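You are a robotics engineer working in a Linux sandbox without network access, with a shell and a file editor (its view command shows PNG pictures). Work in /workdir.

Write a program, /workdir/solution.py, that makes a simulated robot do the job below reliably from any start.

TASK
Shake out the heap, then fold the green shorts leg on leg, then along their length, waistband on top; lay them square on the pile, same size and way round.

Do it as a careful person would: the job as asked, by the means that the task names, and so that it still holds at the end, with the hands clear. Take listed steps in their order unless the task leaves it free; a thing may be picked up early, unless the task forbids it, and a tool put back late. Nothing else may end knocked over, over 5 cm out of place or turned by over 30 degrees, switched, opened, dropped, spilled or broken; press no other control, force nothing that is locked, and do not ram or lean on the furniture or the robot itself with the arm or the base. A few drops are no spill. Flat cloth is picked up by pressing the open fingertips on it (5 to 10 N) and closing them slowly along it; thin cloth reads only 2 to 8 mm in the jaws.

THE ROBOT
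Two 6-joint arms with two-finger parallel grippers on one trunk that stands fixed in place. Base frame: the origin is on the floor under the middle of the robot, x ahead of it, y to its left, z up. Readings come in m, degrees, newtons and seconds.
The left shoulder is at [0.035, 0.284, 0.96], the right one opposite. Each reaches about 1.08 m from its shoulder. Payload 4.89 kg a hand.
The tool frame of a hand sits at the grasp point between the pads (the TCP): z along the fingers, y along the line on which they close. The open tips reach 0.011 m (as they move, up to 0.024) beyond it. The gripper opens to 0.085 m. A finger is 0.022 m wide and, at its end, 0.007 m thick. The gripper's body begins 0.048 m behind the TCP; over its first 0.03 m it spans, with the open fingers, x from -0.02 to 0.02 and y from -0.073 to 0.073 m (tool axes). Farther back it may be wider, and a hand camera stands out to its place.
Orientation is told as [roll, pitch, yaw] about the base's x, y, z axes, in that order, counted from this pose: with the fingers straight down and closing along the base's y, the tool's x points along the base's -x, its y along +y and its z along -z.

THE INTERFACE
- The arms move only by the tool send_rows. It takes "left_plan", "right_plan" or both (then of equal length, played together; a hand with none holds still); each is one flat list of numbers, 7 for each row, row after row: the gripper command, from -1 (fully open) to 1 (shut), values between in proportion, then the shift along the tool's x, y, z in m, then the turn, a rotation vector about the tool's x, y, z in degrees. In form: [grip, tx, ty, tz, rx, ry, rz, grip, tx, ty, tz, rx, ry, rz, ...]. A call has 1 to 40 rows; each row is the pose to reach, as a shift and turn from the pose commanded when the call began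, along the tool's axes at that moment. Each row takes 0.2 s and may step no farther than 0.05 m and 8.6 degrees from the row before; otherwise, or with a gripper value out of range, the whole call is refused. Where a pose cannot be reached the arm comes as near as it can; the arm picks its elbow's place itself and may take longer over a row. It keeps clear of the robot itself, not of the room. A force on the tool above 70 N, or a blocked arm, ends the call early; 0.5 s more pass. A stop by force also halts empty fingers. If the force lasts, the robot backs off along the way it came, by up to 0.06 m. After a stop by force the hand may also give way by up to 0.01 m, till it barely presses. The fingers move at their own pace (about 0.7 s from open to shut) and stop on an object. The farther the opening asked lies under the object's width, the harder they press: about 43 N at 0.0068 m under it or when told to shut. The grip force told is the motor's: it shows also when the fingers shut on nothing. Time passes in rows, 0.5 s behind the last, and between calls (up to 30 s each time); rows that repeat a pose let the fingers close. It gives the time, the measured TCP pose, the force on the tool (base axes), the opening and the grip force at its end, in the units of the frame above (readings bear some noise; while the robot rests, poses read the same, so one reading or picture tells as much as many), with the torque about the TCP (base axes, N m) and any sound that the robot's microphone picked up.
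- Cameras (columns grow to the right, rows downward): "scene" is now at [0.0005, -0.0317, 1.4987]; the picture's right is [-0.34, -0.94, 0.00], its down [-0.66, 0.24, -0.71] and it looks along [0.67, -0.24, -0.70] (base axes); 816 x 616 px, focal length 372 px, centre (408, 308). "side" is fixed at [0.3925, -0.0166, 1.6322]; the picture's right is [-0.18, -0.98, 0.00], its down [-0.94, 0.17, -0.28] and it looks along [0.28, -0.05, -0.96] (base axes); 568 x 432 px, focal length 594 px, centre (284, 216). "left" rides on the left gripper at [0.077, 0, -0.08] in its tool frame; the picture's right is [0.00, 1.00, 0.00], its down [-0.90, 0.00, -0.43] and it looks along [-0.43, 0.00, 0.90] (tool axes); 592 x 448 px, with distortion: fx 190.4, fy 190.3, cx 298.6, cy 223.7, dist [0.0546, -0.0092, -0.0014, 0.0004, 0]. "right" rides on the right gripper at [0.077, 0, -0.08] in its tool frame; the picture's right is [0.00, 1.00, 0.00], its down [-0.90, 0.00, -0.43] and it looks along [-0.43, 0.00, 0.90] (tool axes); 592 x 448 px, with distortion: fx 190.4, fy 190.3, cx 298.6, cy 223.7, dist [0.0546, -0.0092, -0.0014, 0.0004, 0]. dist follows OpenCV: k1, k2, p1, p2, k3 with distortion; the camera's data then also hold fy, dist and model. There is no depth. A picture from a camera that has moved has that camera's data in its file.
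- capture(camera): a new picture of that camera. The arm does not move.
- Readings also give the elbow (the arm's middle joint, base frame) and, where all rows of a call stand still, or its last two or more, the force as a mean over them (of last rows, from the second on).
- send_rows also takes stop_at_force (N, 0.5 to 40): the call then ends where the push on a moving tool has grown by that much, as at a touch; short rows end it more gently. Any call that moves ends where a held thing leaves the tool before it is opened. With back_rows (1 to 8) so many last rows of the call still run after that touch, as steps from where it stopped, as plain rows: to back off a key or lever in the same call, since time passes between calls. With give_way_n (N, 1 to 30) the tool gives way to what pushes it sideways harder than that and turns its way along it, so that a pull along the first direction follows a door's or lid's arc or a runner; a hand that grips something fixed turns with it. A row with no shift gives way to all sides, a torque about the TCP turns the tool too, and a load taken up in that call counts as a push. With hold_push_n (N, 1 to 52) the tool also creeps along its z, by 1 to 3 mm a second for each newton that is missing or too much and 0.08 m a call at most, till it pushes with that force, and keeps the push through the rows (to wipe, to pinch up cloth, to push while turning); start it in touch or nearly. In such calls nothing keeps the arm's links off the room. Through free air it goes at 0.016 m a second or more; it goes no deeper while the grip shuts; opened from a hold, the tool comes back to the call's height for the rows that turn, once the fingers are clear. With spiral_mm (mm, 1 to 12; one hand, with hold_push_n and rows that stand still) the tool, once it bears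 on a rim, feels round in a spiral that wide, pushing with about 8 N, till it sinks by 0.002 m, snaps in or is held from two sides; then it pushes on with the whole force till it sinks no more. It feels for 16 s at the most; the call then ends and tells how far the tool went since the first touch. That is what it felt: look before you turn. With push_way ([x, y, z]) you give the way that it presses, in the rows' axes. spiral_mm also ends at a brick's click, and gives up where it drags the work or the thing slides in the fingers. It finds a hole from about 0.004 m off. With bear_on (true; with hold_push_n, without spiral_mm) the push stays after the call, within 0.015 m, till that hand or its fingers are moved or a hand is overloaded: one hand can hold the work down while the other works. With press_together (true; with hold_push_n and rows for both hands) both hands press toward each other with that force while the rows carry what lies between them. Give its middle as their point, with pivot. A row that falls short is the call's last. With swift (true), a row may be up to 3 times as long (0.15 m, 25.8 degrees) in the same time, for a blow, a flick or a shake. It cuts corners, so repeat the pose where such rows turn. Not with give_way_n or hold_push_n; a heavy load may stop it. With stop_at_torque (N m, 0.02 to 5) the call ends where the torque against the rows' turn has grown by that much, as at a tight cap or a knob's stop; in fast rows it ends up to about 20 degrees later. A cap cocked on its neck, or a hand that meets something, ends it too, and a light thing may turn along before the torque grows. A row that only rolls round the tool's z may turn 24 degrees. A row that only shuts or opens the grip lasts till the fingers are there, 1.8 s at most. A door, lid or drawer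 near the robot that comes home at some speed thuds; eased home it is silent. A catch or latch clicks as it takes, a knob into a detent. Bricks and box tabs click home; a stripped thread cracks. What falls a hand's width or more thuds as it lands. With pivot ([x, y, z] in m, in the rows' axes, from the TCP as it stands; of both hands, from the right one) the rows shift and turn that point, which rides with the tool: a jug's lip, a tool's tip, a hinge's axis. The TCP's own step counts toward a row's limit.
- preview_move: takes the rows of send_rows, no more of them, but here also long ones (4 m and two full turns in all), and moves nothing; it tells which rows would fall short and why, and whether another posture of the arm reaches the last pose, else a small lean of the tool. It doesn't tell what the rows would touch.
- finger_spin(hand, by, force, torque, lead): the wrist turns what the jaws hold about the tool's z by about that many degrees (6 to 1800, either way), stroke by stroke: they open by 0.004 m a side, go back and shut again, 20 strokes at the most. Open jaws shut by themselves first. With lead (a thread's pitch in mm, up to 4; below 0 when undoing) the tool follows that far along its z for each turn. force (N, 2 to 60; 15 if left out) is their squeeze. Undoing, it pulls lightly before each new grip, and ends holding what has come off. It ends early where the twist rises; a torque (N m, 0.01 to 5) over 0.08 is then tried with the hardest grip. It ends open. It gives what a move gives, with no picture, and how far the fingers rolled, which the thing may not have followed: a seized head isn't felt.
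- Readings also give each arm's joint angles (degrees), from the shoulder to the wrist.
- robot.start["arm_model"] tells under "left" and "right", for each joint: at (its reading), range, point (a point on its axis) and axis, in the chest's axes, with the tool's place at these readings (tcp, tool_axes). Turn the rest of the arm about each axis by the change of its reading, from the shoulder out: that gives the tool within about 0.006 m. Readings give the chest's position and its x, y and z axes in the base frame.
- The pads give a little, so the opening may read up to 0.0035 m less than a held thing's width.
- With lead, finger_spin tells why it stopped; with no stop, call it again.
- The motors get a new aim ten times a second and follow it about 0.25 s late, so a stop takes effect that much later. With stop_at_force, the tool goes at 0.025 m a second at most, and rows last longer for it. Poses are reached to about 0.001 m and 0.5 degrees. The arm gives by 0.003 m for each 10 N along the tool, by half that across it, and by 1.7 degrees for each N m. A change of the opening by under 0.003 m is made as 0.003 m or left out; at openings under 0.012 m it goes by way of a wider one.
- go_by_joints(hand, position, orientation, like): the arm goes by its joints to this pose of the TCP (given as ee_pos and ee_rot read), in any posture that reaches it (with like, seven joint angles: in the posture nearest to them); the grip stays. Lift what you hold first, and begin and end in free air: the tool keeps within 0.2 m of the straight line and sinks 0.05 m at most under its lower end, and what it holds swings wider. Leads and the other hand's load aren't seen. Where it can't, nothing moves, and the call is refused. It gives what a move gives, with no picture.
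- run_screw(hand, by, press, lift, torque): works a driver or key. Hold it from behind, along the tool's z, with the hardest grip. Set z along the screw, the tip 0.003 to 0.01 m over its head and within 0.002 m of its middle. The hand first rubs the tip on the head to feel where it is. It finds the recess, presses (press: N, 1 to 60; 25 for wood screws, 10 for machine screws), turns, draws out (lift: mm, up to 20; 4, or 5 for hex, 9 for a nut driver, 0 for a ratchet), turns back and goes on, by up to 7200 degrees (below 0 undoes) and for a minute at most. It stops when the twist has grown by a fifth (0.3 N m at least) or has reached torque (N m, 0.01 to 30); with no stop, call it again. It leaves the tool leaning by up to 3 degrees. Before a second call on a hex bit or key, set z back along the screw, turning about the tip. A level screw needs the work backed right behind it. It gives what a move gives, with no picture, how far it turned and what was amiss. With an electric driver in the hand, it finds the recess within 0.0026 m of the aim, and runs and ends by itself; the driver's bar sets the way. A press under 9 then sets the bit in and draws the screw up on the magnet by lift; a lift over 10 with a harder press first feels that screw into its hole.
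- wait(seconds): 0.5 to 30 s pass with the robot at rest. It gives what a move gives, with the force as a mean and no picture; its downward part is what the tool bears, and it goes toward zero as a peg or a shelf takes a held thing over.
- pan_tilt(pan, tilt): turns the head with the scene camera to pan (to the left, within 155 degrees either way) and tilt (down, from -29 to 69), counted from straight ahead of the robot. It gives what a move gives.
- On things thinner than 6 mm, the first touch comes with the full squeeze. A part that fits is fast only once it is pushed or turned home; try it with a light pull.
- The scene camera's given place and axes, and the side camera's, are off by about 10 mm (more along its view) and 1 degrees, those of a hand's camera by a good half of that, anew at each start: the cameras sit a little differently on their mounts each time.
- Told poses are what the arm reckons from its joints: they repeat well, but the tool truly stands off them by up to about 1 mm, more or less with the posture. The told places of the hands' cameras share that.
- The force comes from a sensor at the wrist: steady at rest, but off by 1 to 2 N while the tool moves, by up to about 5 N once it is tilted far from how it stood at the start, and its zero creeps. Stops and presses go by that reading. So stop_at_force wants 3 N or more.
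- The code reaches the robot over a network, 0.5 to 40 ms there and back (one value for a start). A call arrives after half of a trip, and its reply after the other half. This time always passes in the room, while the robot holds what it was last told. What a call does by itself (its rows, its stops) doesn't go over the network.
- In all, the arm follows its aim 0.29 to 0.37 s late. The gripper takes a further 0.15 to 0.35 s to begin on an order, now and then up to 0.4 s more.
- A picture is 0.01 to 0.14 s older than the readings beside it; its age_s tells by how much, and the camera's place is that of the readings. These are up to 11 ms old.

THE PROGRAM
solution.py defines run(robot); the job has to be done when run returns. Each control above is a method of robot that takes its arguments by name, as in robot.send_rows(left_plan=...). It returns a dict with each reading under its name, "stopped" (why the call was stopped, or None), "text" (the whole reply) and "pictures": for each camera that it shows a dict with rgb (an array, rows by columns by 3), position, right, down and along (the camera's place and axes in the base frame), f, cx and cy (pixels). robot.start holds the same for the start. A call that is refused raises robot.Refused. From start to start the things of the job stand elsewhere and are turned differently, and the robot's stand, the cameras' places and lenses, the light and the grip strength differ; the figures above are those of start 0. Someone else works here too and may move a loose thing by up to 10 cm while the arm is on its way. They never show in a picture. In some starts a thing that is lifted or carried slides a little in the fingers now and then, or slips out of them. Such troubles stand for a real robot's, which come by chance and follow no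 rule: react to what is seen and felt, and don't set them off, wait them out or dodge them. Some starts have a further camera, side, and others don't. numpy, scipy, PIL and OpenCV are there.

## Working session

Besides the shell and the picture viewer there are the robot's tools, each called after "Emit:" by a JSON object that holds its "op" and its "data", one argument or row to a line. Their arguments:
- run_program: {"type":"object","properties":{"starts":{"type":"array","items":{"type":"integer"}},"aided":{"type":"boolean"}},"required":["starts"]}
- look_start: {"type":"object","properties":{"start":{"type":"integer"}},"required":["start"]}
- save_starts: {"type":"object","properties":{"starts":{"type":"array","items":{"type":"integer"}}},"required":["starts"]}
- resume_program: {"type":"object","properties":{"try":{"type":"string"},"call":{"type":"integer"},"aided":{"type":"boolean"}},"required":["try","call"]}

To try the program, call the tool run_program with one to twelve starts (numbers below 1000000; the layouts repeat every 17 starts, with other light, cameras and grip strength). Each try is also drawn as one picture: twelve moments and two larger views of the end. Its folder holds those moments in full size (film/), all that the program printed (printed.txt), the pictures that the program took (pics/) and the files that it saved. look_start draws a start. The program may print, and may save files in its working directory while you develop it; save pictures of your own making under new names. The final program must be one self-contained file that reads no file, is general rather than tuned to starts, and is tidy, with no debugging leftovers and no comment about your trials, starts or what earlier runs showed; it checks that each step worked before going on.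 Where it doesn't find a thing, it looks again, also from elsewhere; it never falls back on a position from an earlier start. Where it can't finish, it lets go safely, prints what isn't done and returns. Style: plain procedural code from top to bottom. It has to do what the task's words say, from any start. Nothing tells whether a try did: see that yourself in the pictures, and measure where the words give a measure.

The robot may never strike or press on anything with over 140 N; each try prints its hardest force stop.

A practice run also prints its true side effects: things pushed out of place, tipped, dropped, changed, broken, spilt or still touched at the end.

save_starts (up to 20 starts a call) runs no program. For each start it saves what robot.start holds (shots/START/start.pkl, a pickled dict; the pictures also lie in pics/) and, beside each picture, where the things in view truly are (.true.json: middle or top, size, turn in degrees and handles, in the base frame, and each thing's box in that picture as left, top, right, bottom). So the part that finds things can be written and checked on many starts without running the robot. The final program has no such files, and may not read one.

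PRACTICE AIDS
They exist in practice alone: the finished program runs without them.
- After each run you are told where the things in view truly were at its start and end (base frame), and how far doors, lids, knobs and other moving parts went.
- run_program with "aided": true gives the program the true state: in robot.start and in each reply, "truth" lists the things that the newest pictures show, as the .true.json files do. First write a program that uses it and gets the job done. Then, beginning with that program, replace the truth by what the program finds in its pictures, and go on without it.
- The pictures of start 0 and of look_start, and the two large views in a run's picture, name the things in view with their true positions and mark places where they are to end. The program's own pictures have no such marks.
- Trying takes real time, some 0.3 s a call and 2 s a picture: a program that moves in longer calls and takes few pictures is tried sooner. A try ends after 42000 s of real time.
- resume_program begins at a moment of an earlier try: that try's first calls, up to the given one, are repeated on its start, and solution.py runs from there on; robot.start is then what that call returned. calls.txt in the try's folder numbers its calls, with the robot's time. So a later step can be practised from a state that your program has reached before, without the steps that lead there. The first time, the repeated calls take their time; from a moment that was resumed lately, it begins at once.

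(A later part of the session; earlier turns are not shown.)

```bash
cd /workdir; ls; wc -l src/*.py; cat src/a_core.py
```

```text
base.py
build.sh
e1.py
e2.py
e3.py
e4.py
geo.py
mock.py
mock2.py
mock3.py
mont.py
pics
pl.py
plog.py
runs
shots
sm.py
sn.py
solution.py
src
start0
tmp
  376 src/a_core.py
  250 src/b_survey.py
  485 src/c_fold.py
   41 src/y_dry.py
   55 src/z_dev.py
 1207 total
"""Shakes out a heap of green shorts, folds them twice and lays them on their pile."""
import re
import pickle, time  #dev

import cv2
import numpy as np
from scipy.spatial import cKDTree
from scipy.spatial.transform import Rotation

# The cut of the shorts in m: half widths, and lengths counted from the top of the waistband.
WAIST, HIP, HEM = 0.195, 0.283, 0.305
BAND, RISE, LENGTH = 0.034, 0.275, 0.475
# A folded pair, seen from above: u from the second fold to the waistband, v to the left.
PACK = np.array([[0, 0], [0, -0.285], [0.05, -0.31], [0.205, -0.317], [0.205, -0.225], [0.278, -0.195], [0.278, 0]])
SIZE = np.ptp(PACK, axis=0)
MIDDLE = (PACK.min(0) + PACK.max(0)) / 2
# The pile's height over the table, and half the size of the board under it.
PILE_HEIGHT, BOARD = 0.04, np.array([0.163, 0.175])

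HANDS = ("left", "right")
SIDE = {"left": 1.0, "right": -1.0}
OTHER = {"left": "right", "right": "left"}
BASE = {h: np.array([0.06, 0.42 * SIDE[h]]) for h in HANDS}
DOWN = np.diag([-1.0, 1.0, -1.0])
OPEN = 0.085
# What the open gripper hides of the right half of its camera's picture, in focal lengths.
FINGERS = np.array([[0.26, 0.6], [0.26, 0.11], [0.5, 0.11], [2.0, 0.9], [2.0, 2.0]])
S = {}


class Trouble(Exception):
    """A step did not work."""


# ---------------------------------------------------------------- plane geometry

def unit(v):
    return np.asarray(v, float) / max(np.linalg.norm(v), 1e-9)


def heading(v):
    return np.degrees(np.arctan2(v[1], v[0]))


def way(angle):
    return np.array([np.cos(np.radians(angle)), np.sin(np.radians(angle))])


def wrap(angle, about=0.0, period=360.0):
    return (angle - about + period / 2) % period - period / 2 + about


def to_base(frame, uv):
    """A frame is (x, y, angle); u runs along its angle and v to the left of that."""
    return frame[:2] + np.asarray(uv, float) @ np.array([way(frame[2]), way(frame[2] + 90)])


def to_frame(frame, xy):
    return (np.asarray(xy, float) - frame[:2]) @ np.array([way(frame[2]), way(frame[2] + 90)]).T


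def resample(polygon, step):
    ring = np.vstack([polygon, polygon[:1]])
    arc = np.r_[0, np.cumsum(np.linalg.norm(np.diff(ring, axis=0), axis=1))]
    marks = np.arange(0, arc[-1], step)
    return np.c_[np.interp(marks, arc, ring[:, 0]), np.interp(marks, arc, ring[:, 1])]


def area(polygon):
    x, y = polygon.T
    return 0.5 * (x @ np.roll(y, -1) - y @ np.roll(x, -1))


# ---------------------------------------------------------------- arms
# A pose is [x, y, z, yaw, lean_x, lean_y]; the lean (degrees) tells where the fingers point.

def axes(pose):
    lean, yaw = (cv2.Rodrigues(np.radians(turn))[0] for turn in ([pose[5], -pose[4], 0.0], [0.0, 0.0, pose[3]]))
    return lean @ yaw @ DOWN


def bearing(h, xy):
    return heading(np.asarray(xy[:2]) - [0.06, 0.3 * SIDE[h]])


def pose_of(h):
    p = np.array(S["reading"][h + "_ee_pos"], float)
    R = Rotation.from_euler("xyz", S["reading"][h + "_ee_rot"], degrees=True).as_matrix() @ DOWN
    lean = unit(R[:2, 2]) * np.degrees(np.arccos(np.clip(-R[2, 2], -1, 1)))
    upright = Rotation.from_rotvec([-lean[1], lean[0], 0], degrees=True).as_matrix() @ R
    return np.r_[p, wrap(heading(upright[:, 1]) - 90, bearing(h, p)), lean]


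def posture(h, pose):
    """How much room the arm has left in this pose (m), and its wrist points and elbow."""
    mirror = np.array([1.0, SIDE[h], 1.0])
    shoulder = np.array([0.06, 0.42, 0.96])
    R = axes(pose)
    x, z = R[:, 0] * mirror, R[:, 2] * mirror
    outer = pose[:3] * mirror - 0.242 * z - shoulder
    radius = max(np.hypot(outer[0], outer[1]), 0.13)
    turn = np.arctan2(outer[1], outer[0]) + np.arcsin(0.127 / radius)
    normal = np.array([np.sin(turn), -np.cos(turn), 0.0])
    link = unit(np.cross(normal, z))
    middle = outer - 0.1 * link
    inner = middle - 0.127 * normal
    span = np.linalg.norm(inner)
    elbow = 0.52 * inner + np.cross(normal, inner / span) * np.sqrt(max(0.425 ** 2 - (0.52 * span) ** 2, 0))
    bend = np.degrees(np.arccos(np.clip(z @ normal, -1, 1)))
    roll = np.degrees(np.arctan2(np.cross(-link, x) @ z, -link @ x))
    camera = pose[2] + R[2] @ [0.08, 0, -0.085] - S["table"]
    room = min(0.8 - span, radius - 0.3, (65 - abs(bend - 90)) / 200, (160 - abs(roll)) / 200, camera - 0.04)
    return room, (np.array([outer, middle, inner, elbow]) + shoulder) * mirror


def arm_balls(h, pose):
    """Centres and radii of balls that fill the hand and the forearm."""
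    outer, middle, inner, elbow = posture(h, pose)[1]
    hand = np.array([[0, 0, 0], [0, 0.04, -0.055], [0, -0.04, -0.055], [0.08, 0, -0.085], [0, 0, -0.11], [0, 0, -0.17]])
    centres = np.vstack([pose[:3] + hand @ axes(pose).T, outer, middle, np.linspace(inner, elbow, 6)])
    return centres, np.r_[0.03, 0.035, 0.035, 0.035, 0.05, 0.05, 0.07, 0.07, 0.07, np.full(5, 0.055)]


def arm_gap(poses):
    (a, ra), (b, rb) = (arm_balls(h, poses[h]) for h in HANDS)
    return (np.linalg.norm(a[:, None] - b, axis=2) - ra[:, None] - rb).min()


def reachable(h, xy, height, yaw, lean=(0, 0), along=None, most=60):
    """The pose at this height over the table, with the lean nearest to the wanted one that the arm can take.

    Where no lean will do, it is the nearest place that the arm can reach.
    """
    along = way(bearing(h, xy)) if along is None else along
    leans = [share * np.array(lean) + extra * along for share in ((1, 0.5, 0) if np.any(lean) else (1,))
             for extra in range(-most, most + 1, 5)]
    leans = sorted([v for v in leans if np.linalg.norm(v) < most + 1], key=lambda v: np.linalg.norm(v - lean))
    tries = []
    for tried in leans:
        pose = np.r_[xy, S["table"] + height, yaw, tried]
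        tries.append((posture(h, pose)[0], pose))
        if tries[-1][0] > 0:
            return pose
    pose = max(tries, key=lambda tried: tried[0])[1]
    inward = np.r_[unit(BASE[h] - xy) * np.sign(np.linalg.norm(BASE[h] - xy) - 0.6), 0, 0, 0, 0]
    return next((pose + k * inward for k in np.arange(0.005, 0.3, 0.005) if posture(h, pose + k * inward)[0] > 0), pose)


def tip_length(opening):
    """How far the fingertips reach beyond the grasp point."""
    return 0.011 + 0.0575 * (np.sqrt(1 - (0.6436 - (OPEN - opening) / 0.115) ** 2) - 0.7654)


def tips(pose, opening=0.0):
    return pose[:3] + axes(pose)[:, 2] * tip_length(opening)


def on_tips(h, xy, height, yaw, opening=0.0, lean=(0, 0), along=None, most=60):
    """The pose that has the middle between the fingertips over xy and the lower fingertip at this height."""
    pose = reachable(h, xy, height + 0.025, yaw, lean, along, most)
    R = axes(pose)
    pose[2] = S["table"] + height + 0.011 * abs(R[2, 0]) + (opening / 2 + 0.007) * abs(R[2, 1])
    pose[:3] -= R[:, 2] * tip_length(opening)
    return pose


def moved(h, pose, shift):
    return reachable(h, pose[:2] + shift[:2], pose[2] + shift[2] - S["table"], pose[3], pose[4:])


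def width(h):
    return S["reading"][h + "_gripper_width"]


def check_hold():
    empty = [h for h in S["holding"] if width(h) < 0.0008]
    S["holding"] -= set(empty)
    if empty:
        raise Trouble("the %s hand has no cloth" % empty[0])


def play(paths, again=6, **options):
    """Sends paths, lists of (pose, opening) by hand. Returns whether a wanted touch ended them."""
    plans = {}
    for h, path in paths.items():
        now = pose_of(h)
        R = axes(now)
        rows = [[1 - 2 * opening / OPEN, *(R.T @ (pose[:3] - now[:3])),
                 *Rotation.from_matrix(R.T @ axes(pose)).as_rotvec(degrees=True)] for pose, opening in path[:40]]
        plans[h + "_plan"] = np.ravel(rows).tolist()
        S["opening"][h] = path[-1][1]
    try:
        S["reading"] = S["robot"].send_rows(**plans, **options)
    except S["robot"].Refused as why:
        raise Trouble("a move was refused: %s" % why)
    stop = S["reading"]["stopped"]
    if stop: log("stop " + stop)  #dev
    check_hold()
    if stop and "left the tool" not in stop:
        if "stop_at_force" in options:
            return True
        raise Trouble(stop)
    marks = [dict(zip(paths, (pose for pose, _ in row))) for row in zip(*paths.values())]
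    miss = [max(np.linalg.norm(pose_of(h)[:3] - mark[h][:3]) for h in paths) for mark in marks[:40]]
    if miss[-1] > 0.03: log("short %d %s" % (np.argmin(miss), S["reading"]["text"][:400].replace("\n", " ")))  #dev
    rest = marks[np.argmin(miss) + 1:] if stop or (miss[-1] > 0.03 and not options) else marks[40:]
    if not rest:
        return False
    if not again:
        raise Trouble("the arms do not get there")
    rest = steps({h: pose_of(h) for h in paths}, rest[0], 0.045, 8) + rest[1:]
    return play({h: [(mark[h], S["opening"][h]) for mark in rest] for h in paths}, again - 1, **options)


def steps(start, end, step, turn):
    """Rows from one set of poses to another, none longer than step (m) or turn (degrees)."""
    count = 1
    for h in start:
        marks = Rotation.from_matrix([axes(pose) for pose in np.linspace(start[h], end[h], 7)])
        angle = 6 * np.degrees((marks[:-1].inv() * marks[1:]).magnitude().max())
        count = max(count, np.linalg.norm(end[h][:3] - start[h][:3]) / step, angle / turn)
    count = int(np.ceil(count - 1e-6))
    return [{h: start[h] + (end[h] - start[h]) * k / count for h in start} for k in range(1, count + 1)]


def route(stations, step):
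    """The rows through stations, poses by hand; None if the arms would meet on the way."""
    now = {h: pose_of(h) for h in HANDS}
    least_gap = min(arm_gap(now) - 0.005, 0.0)
    rows = []
    for station in stations:
        end = {h: np.array(station.get(h, now[h]), float) for h in HANDS}
        for h in HANDS:
            end[h][3] = wrap(end[h][3], bearing(h, end[h]))
        rows += steps(now, end, step, 8.2)
        now = end
    if min(arm_gap(row) for row in rows) < least_gap: log("gaps %s %s" % (np.round([arm_gap(row) for row in rows], 2), min(rows, key=arm_gap)))  #dev
    return rows if min(arm_gap(row) for row in rows) >= least_gap else None


def go(*stations, step=0.048, opening=None, **options):
    """Moves through stations; where the arms would meet on the way to the first, one hand goes ahead."""
    for lead in [[]] + [[{h: pose}] for h, pose in stations[0].items() if len(S["holding"]) < 2]:
        rows = route(lead + list(stations), step)
        if rows:
            break
    else:
        raise Trouble("the arms would meet")
    moving = [h for h in HANDS if any(h in station for station in stations)]
    opening = {**S["opening"], **(opening or {})}
    return play({h: [(row[h], opening[h]) for row in rows] for h in moving}, **options)


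def shifted(hands, shift):
    return {h: pose_of(h) + np.r_[shift, 0, 0, 0] for h in hands}


def set_jaws(hands, opening):
    S["holding"] -= set(hands)
    play({h: [(pose_of(h), opening)] for h in hands})


def parked(h):
    y = SIDE[h] * max(SIDE[h] * S["work"][1] + 0.45, 0.25)
    return reachable(h, np.array([0.52, y]), 0.36, -45 * SIDE[h])


def with_other(poses):
    """Adds a pose for the other hand: parked, or leaned out of the way if it holds cloth."""
    for h in set(HANDS) - set(poses):
        tries = [moved(h, pose_of(h) - [0, 0, 0, 0, 0, lean * SIDE[h]], [0, 0, 0]) for lean in range(0, 50, 10)]
        tries = tries if h in S["holding"] else [parked(h)]
        poses = {**poses, h: max(tries, key=lambda pose: min(arm_gap({**poses, h: pose}), 0.04))}
    return poses


# ---------------------------------------------------------------- pictures

def project(picture, points):
    d = np.asarray(points, float) - picture["position"]
    depth = d @ picture["along"]
    x, y = (d @ picture[k] / np.maximum(depth, 1e-3) for k in ("right", "down"))
    if picture.get("dist") is not None:
        k1, k2, p1, p2, k3 = picture["dist"]
        r = np.minimum(x * x + y * y, 4.5)
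        gain = 1 + k1 * r + k2 * r ** 2 + k3 * r ** 3
        x, y = x * gain + 2 * p1 * x * y + p2 * (r + 2 * x * x), y * gain + p1 * (r + 2 * y * y) + 2 * p2 * x * y
    pixels = np.stack([picture["cx"] + picture["f"] * x, picture["cy"] + picture.get("fy", picture["f"]) * y], -1)
    return np.where((depth > 0.01)[..., None], np.clip(pixels, -1e4, 1e4), -1e4)


def take(camera):
    picture = S["robot"].capture(camera=camera)["pictures"][camera]
    if camera == "left":
        picture["position"] = picture["position"] + axes(pose_of(camera))[:, :2] @ S["camera shift"]
    keep(picture, camera)  #dev
    return analyse(picture, camera)


def analyse(picture, camera):
    """Adds the brightness, the green cloth (judged against the wood) and what the fingers leave free."""
    rgb = cv2.GaussianBlur(picture["rgb"].astype(np.float32), (0, 0), 0.8) + 4
    over_red, over_blue = np.log(rgb[..., 1] / rgb[..., 0]), np.log(rgb[..., 1] / rgb[..., 2])
    if camera not in S["wood"]:
        wood = (over_blue - over_red > 0.3) & (over_red < 0) & (rgb.mean(-1) > 70)
        if wood.sum() > 2000:
            S["wood"][camera] = np.median(over_red[wood]), np.median(over_blue[wood])
    red, blue = S["wood"].get(camera, (-0.16, 0.37))
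    a, b = over_red - red, over_blue - blue
    green = ((a > 0.15) & (b > -0.25) & (a + b > 0.04)).astype(np.uint8)
    free = np.ones(green.shape, np.float32)
    if camera in HANDS:
        outline = np.vstack([FINGERS, FINGERS[::-1] * [-1, 1]]) * picture["f"] + [picture["cx"], picture["cy"]]
        cv2.fillPoly(free, [outline.astype(np.int32)], 0)
    return dict(picture, free=free, warmth=over_blue - over_red, light=np.log(picture["rgb"].mean(-1, dtype=np.float32) + 4),
                green=cv2.morphologyEx(green, cv2.MORPH_OPEN, np.ones((2, 2), np.uint8)).astype(np.float32))


def sample(picture, layer, xy, z):
    """A layer of the picture at a grid of places on a level plane."""
    pixels = project(picture, np.concatenate([xy, np.full(xy.shape[:2] + (1,), z)], -1)).astype(np.float32)
    return cv2.remap(picture[layer], pixels[..., 0], pixels[..., 1], cv2.INTER_LINEAR)


def grid(centre, half, step, angle=0.0):
    marks = np.arange(-half, half, step)
    return to_base(np.r_[centre, angle], np.stack(np.meshgrid(marks, marks, indexing="ij"), -1))


def without_pile(picture):
    """The picture with the pile taken out of its green."""
    rim = to_base(S["pile"], PACK + 0.015 * np.sign(PACK - PACK.mean(0)))
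    rim = resample(rim, 0.04)
    box = np.vstack([np.c_[rim, np.full(len(rim), S["table"] + z)] for z in (0.005, PILE_HEIGHT + 0.005)])
    pixels = project(picture, box)
    pixels = pixels[np.abs(pixels).max(1) < 5000].astype(np.int32)
    green = picture["green"].copy()
    if len(pixels) > 2:
        cv2.fillConvexPoly(green, cv2.convexHull(pixels), 0)
    return dict(picture, green=green)


def outlines(picture, centre, z, half=0.55, step=0.0025):
    """The outlines (counter-clockwise, a point every 4 mm) of the green things on a plane, largest first."""
    xy = grid(centre, half, step)
    mask = ((sample(picture, "green", xy, z) > 0.5) & (sample(picture, "free", xy, z) > 0.5)).astype(np.uint8)
    mask = cv2.morphologyEx(mask, cv2.MORPH_CLOSE, np.ones((3, 3), np.uint8))
    mask = cv2.morphologyEx(mask, cv2.MORPH_OPEN, np.ones((3, 3), np.uint8))
    found = []
    for contour in cv2.findContours(mask, cv2.RETR_EXTERNAL, cv2.CHAIN_APPROX_NONE)[0]:
        ring = xy[contour[:, 0, 1], contour[:, 0, 0]]
        if abs(area(ring)) > 0.003:
            ring = sum(np.roll(ring, k, 0) for k in (-1, 0, 1)) / 3
            found.append(resample(ring if area(ring) > 0 else ring[::-1], 0.004))
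    return sorted(found, key=area, reverse=True)


def match(outline, shape, angles):
    """The frame in which the shape lies best on the outline, and the distance left between them."""
    points = resample(shape, 0.005)
    tree, own_tree = cKDTree(outline), cKDTree(points)
    fits = []
    for angle in angles:
        frame = np.r_[outline.mean(0) - to_base(np.array([0, 0, angle]), points.mean(0)), angle]
        for _ in range(30):
            placed = to_base(frame, points)
            distance, index = tree.query(placed)
            weight = 1 / np.maximum(distance, 0.004)
            middle, aim = np.average(placed, 0, weight), np.average(outline[index], 0, weight)
            m = ((placed - middle) * weight[:, None]).T @ (outline[index] - aim)
            turn = np.degrees(np.arctan2(m[0, 1] - m[1, 0], m[0, 0] + m[1, 1]))
            frame = np.r_[to_base(np.r_[aim, turn], frame[:2] - middle), frame[2] + turn]
        error = np.r_[distance, own_tree.query(to_frame(frame, outline))[0]]
        fits.append((np.sqrt(np.mean(error ** 2)), np.r_[frame[:2], wrap(frame[2])]))
    error, frame = min(fits, key=lambda fit: fit[0])
    return frame, error
```

```bash
cd /workdir; cat src/b_survey.py
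```

```text
# ---------------------------------------------------------------- the table, the pile and the heap

def cloth_level(pictures):
    """The height at which the green things of different pictures fall on each other."""
    xy = grid([0.7, 0.15], 0.8, 0.01)
    levels = np.arange(0.5, 1.0, 0.01)
    scores = []
    for z in levels:
        green = [sample(p, "green", xy, z) * sample(p, "free", xy, z) for p in pictures]
        free = [sample(p, "free", xy, z) for p in pictures]
        pairs = [(i, k) for i in range(len(pictures)) for k in range(i)]
        both = sum((green[i] * green[k]).sum() for i, k in pairs)
        either = sum((np.maximum(green[i], green[k]) * free[i] * free[k]).sum() for i, k in pairs)
        scores.append(both / (either + 50))
    return levels[np.argmax(scores)]


def find_things(pictures, z):
    """The frame of the pile and the middle of the heap; None for what is not seen."""
    things = [ring for p in pictures for ring in outlines(p, [0.7, 0.15], z, 0.9, 0.004) if 0.02 < area(ring) < 0.2]
    fits = [match(ring, PACK, range(0, 360, 45)) for ring in things]
    if not fits or min(error for _, error in fits) > 0.012:
        return None, None
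    pile = min(fits, key=lambda fit: fit[1])[0]
    middle = to_base(pile, PACK.mean(0))
    others = np.array([ring.mean(0) for ring in things if np.linalg.norm(ring.mean(0) - middle) > 0.22])
    if not len(others):
        return pile, None
    votes = np.linalg.norm(others[:, None] - others, axis=2) < 0.12
    return pile, others[votes[np.argmax(votes.sum(1))]].mean(0)


def pile_distance(xy):
    """How far places lie outside the pile and the board under it."""
    beyond = np.abs(to_frame(S["pile"], xy) - MIDDLE) - BOARD
    return np.linalg.norm(np.maximum(beyond, 0), axis=-1) + np.minimum(beyond.max(-1), 0)


def find_edges(pictures, heap):
    """The table's edges, as (outward normal, offset): the first long sharp lines around the heap and the pile."""
    step, bins = 0.005, 150
    middle = (2 * heap + to_base(S["pile"], PACK.mean(0))) / 3
    xy = grid(middle, bins * step, step)
    maps = []
    for p in pictures:
        bare = (sample(p, "free", xy, S["table"]) > 0.99) & (sample(p, "green", xy, S["table"]) < 0.01)
        bare = cv2.erode((bare & (pile_distance(xy) > 0)).astype(np.uint8), np.ones((9, 9), np.uint8)) > 0
        fine, coarse, tint = (np.stack(np.gradient(cv2.GaussianBlur(sample(p, layer, xy, S["table"]), (0, 0), blur)), -1)[bare]
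                              for layer, blur in (("light", 0.7), ("light", 3.5), ("warmth", 1.0)))
        fine *= (np.linalg.norm(fine, axis=-1) > 1.7 * np.linalg.norm(coarse, axis=-1))[:, None]
        maps.append(((fine / 0.025, tint / 0.06), xy[bare] - middle))

    def lines(angle):
        """By picture and distance: along what share of a line the brightness or the colour jumps."""
        shares = []
        for slopes, place in maps:
            across = place @ way(angle)
            near = (np.abs(place @ way(angle + 90)) < 0.35) & (across > 0) & (across < bins * step)
            index = (across[near] / step).astype(int)
            count = np.bincount(index, minlength=bins)
            jumps = [np.clip(slope[near] @ way(angle), -1, 1) for slope in slopes]
            total = np.max([np.abs(np.bincount(index, jump, minlength=bins)) for jump in jumps], 0)
            shares.append(np.where(count > 40, total / np.maximum(count, 70), np.nan))
        return np.array(shares)

    angles = np.arange(0, 90, 1.0)
    angle = angles[np.argmax([sum(np.nansum(lines(a + k) ** 2) for k in (0, 90, 180, 270)) for a in angles])]
    edges = []
    for outward in angle + np.arange(0, 360, 90):
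        shares = lines(outward)
        spread = cv2.dilate(np.nan_to_num(shares), np.ones((1, 7)))
        votes = (spread.max(0) + spread.sum(0) / np.maximum(np.isfinite(shares).sum(0), 2)) / 2
        offsets = middle @ way(outward) + (np.arange(bins) + 0.5) * step
        inside = max(heap @ way(outward) + 0.12, (to_base(S["pile"], PACK) @ way(outward)).max())
        strong = np.nonzero((votes > 0.57) & (offsets > inside))[0]
        if len(strong):
            edges.append((way(outward), offsets[strong[0]] + 3 * step))
    return edges


def edge_distance(xy):
    """How far places lie inside the table's edges."""
    return np.min([offset - xy @ normal for normal, offset in S["edges"]] + [np.ones(xy.shape[:-1])], 0)


def wall_distance(xy):
    """How far places lie before the table's far edge, where a wall may stand."""
    return np.min([offset - xy @ normal for normal, offset in S["edges"] if normal[0] > 0.5 and offset > 0.6]
                  + [np.ones(xy.shape[:-1])], 0)


def free_distance(xy):
    return np.minimum(edge_distance(xy), pile_distance(xy))


def best_place(spots, hands, angles, liked=0.0):
    """The frame that best keeps spots (u, v, margin) on free table and points (hand, u, v, reach) within reach.

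    Returns it with a measure of how badly it does so.
    """
    x, y, angle = (a.ravel() for a in np.meshgrid(np.arange(0.3, 1.1, 0.01), np.arange(-0.6, 0.7, 0.01), angles))
    origin, along, left = np.c_[x, y], way(angle).T, way(angle + 90).T
    spots = np.vstack([spots, np.mean(spots, 0) + [0, 0, 0.07]])
    lacks = [margin - free_distance(origin + u * along + v * left) for u, v, margin in spots]
    for h, u, v, reach in hands:
        place = origin + u * along + v * left
        distance = np.linalg.norm(place - BASE[h], axis=1)
        lacks += [2 * (distance - reach), 0.38 - distance, 2 * (0.1 - wall_distance(place))]
    cost = np.exp(np.array(lacks) / 0.025).sum(0) + 0.5 * ((angle - liked) / 30) ** 2
    return np.r_[origin[cost.argmin()], angle[cost.argmin()]], cost.min()


def touch_table(xy, level):
    """Feels the height of the table at a bare spot."""
    h = nearer_hand(xy)
    S["table"] = level
    go({h: reachable(h, xy, 0.07, 0), OTHER[h]: parked(OTHER[h])}, opening={h: OPEN})
    if not go(shifted([h], [0, 0, -0.17]), stop_at_force=4):
        raise Trouble("no table is felt")
    go({h: pose_of(h)}, {h: pose_of(h)}, {h: pose_of(h)}, hold_push_n=4)
    pose = pose_of(h)
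    S["table"] = pose[2] + axes(pose)[2, 2] * tip_length(OPEN) + 0.001
    log("touched %.4f" % S["table"])  #dev
    go({h: moved(h, pose, [0, 0, 0.2])})


def nearer_hand(xy):
    return min(HANDS, key=lambda h: np.linalg.norm(xy - BASE[h]))


def look(xy, distance, yaw=0.0, h=None):
    """A picture from above; the other hand steps aside unless it holds cloth."""
    h = h or nearer_hand(xy)
    poses = []
    for lean in range(0, 50, 5):
        pose = np.r_[0, 0, 0, wrap(yaw, bearing(h, xy), 180), lean * way(bearing(h, xy))]
        pose[:3] = np.r_[xy, S["table"]] - axes(pose) @ [0.077 - 0.05 * distance, 0, distance - 0.08]
        poses.append(pose)
    pose = max(poses, key=lambda pose: min(posture(h, pose)[0], 0))
    go(with_other({h: pose}), opening={h: OPEN})
    return take(h)


def look_at_pile(yaw=None):
    """Finds the pile anew from above, and returns that picture."""
    for distance in (0.45, 0.6):
        middle = to_base(S["pile"], MIDDLE)
        picture = look(middle, distance, S["pile"][2] if yaw is None else yaw, "left")
        rings = outlines(picture, middle, S["table"] + PILE_HEIGHT)
        fits = [match(ring, PACK, S["pile"][2] + np.array([-25, 0, 25])) for ring in rings
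                if np.linalg.norm(ring.mean(0) - middle) < 0.2]
        if fits: log("pile %s %.4f" % (fits[0][0].round(3), fits[0][1]))  #dev
        if fits and min(error for _, error in fits) < 0.015:
            S["pile"] = min(fits, key=lambda fit: fit[1])[0]
            break
    return picture


def true_left_camera():
    """Sees the pile from two sides, which tells how the left hand's camera sits on its mount."""
    terms, middles = [], []
    for turn in (75, -75):
        look_at_pile(bearing("left", to_base(S["pile"], MIDDLE)) + turn)
        R = axes(pose_of("left"))
        terms.append(np.c_[np.eye(2), np.outer(R[:2, 2] / R[2, 2], R[2, :2]) - R[:2, :2]])
        middles.append(to_base(S["pile"], MIDDLE))
    middle, shift = np.linalg.solve(np.vstack(terms), np.concatenate(middles)).reshape(2, 2)
    log("camera shift %s" % shift.round(4))  #dev
    if np.linalg.norm(shift) < 0.025:
        S["camera shift"] = shift
        S["pile"][:2] += middle - middles[1]


def survey():
    """Finds the table, the pile and the heap."""
    for x, y, z, pan in ((0.6, 0.07, 1.25, 0), (0.65, 0.3, 1.3, 25), (0.65, -0.2, 1.3, -25)):
        go({h: np.r_[x, y + 0.28 * SIDE[h], z, 0, -5, 0] for h in HANDS}, opening={h: OPEN for h in HANDS})
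        S["reading"] = S["robot"].pan_tilt(pan=pan, tilt=40)
        pictures = [take(camera) for camera in ("left", "right", "scene")]
        level = cloth_level(pictures)
        S["pile"], heap = find_things(pictures, level)
        if heap is not None:
            break
    else:
        raise Trouble("the heap and the pile are not both seen")
    S["table"], S["work"], S["shorts"] = level - 0.02, heap, heap
    xy = grid(heap, 0.5, 0.02).reshape(-1, 2)
    S["edges"] = find_edges(pictures, heap)
    room = np.minimum(free_distance(xy), np.linalg.norm(xy - heap, axis=1) - 0.15)
    reach = np.min([np.linalg.norm(xy - BASE[h], axis=1) for h in HANDS], 0)
    touch_table(xy[np.argmax(np.minimum(room, 0.09) - np.maximum(np.abs(reach - 0.68) - 0.2, 0) - 0.01 * reach)], level)
    true_left_camera()
    S["edges"] = find_edges(pictures, heap)
    log("survey level %.2f pile %s edges %s work %s" % (level, S["pile"].round(3), [(round(heading(n)), round(float(o), 2)) for n, o in S["edges"]], S["work"]))  #dev


# ---------------------------------------------------------------- the pile

def push_pile(shift):
    """Pushes the board at one edge with shut fingers, on a line through its middle; returns the part of the shift made."""
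    pile = S["pile"]
    push = to_frame(pile, pile[:2] + shift)
    axis = np.argmax(np.abs(push))
    push[1 - axis] = np.clip(push[1 - axis], -0.45 * abs(push[axis]), 0.45 * abs(push[axis]))
    shift, facing = to_base(pile, push) - pile[:2], pile[2] + heading(np.eye(2)[axis] * push)
    touch = to_base(pile, MIDDLE - push * (BOARD[axis] + 0.002) / abs(push[axis]))
    h = nearer_hand(touch + shift / 2 + [0, 0.1])
    start, end = (on_tips(h, xy, 0.003, facing, 0, 4 * way(facing), way(facing + 90), 35)
                  for xy in (touch - 0.03 * unit(shift), touch + shift))
    go(with_other({h: moved(h, start, [0, 0, 0.14])}), opening={h: 0})
    go({h: start + [0, 0, 0.02, 0, 0, 0]}, {h: start})
    go({h: end}, step=0.02)
    log("pushed %s" % shift.round(3))  #dev
    back = end - np.r_[0.03 * way(facing), 0, 0, 0, 0]
    go({h: back}, {h: moved(h, back, [0, 0, 0.15])})
    S["pile"] = pile + np.r_[shift, 0]
    return shift


def slide_pile(offset, within):
    """Slides the pile till it stands by this offset from its own place."""
    look_at_pile()
    for _ in range(4):
        if np.linalg.norm(offset - S["offset"]) < within:
            return
        before = to_base(S["pile"], MIDDLE)
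        push_pile(offset - S["offset"])
        look_at_pile()
        S["offset"] = S["offset"] + to_base(S["pile"], MIDDLE) - before
    raise Trouble("the pile does not slide")


def make_room():
    """Picks the frame in which the shorts are to lie flat, and slides the pile aside if it is in their way."""
    spots = [(u, side * v, margin) for u, v, margin in ((0, 0.2, 0.02), (-RISE, 0.28, -0.01), (-0.44, 0.28, -0.03)) for side in (1, -1)]
    hands = [("left", 0, 0.17, 0.99), ("right", 0, -0.17, 1.03), ("left", 0, -0.19, 1.06),
             ("right", -0.44, 0.27, 0.95), ("right", -0.46, -0.28, 1.0)]
    home, places = S["pile"], []
    for distance in (0, 0.05, 0.1, 0.15, 0.2):
        offset = distance * way(home[2] + 90)
        S["pile"] = home + np.r_[offset, 0]
        frame, cost = best_place(spots, hands, np.arange(-30, 26, 5), 12)
        if not distance or np.linalg.norm(to_base(S["pile"], [MIDDLE[0], 0.06]) - BASE["left"]) < 0.98:
            places.append((cost + (distance > 0) + 4 * distance, frame, offset))
    log("places %s" % [(round(float(c), 1), f.round(2).tolist()) for c, f, _ in places])  #dev
    _, S["flat"], S["aside"] = min(places, key=lambda place: place[0])
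    S["pile"], S["work"] = home, to_base(S["flat"], [-0.2, 0])
    S["reading"] = S["robot"].pan_tilt(pan=float(heading(S["work"])), tilt=36)
```

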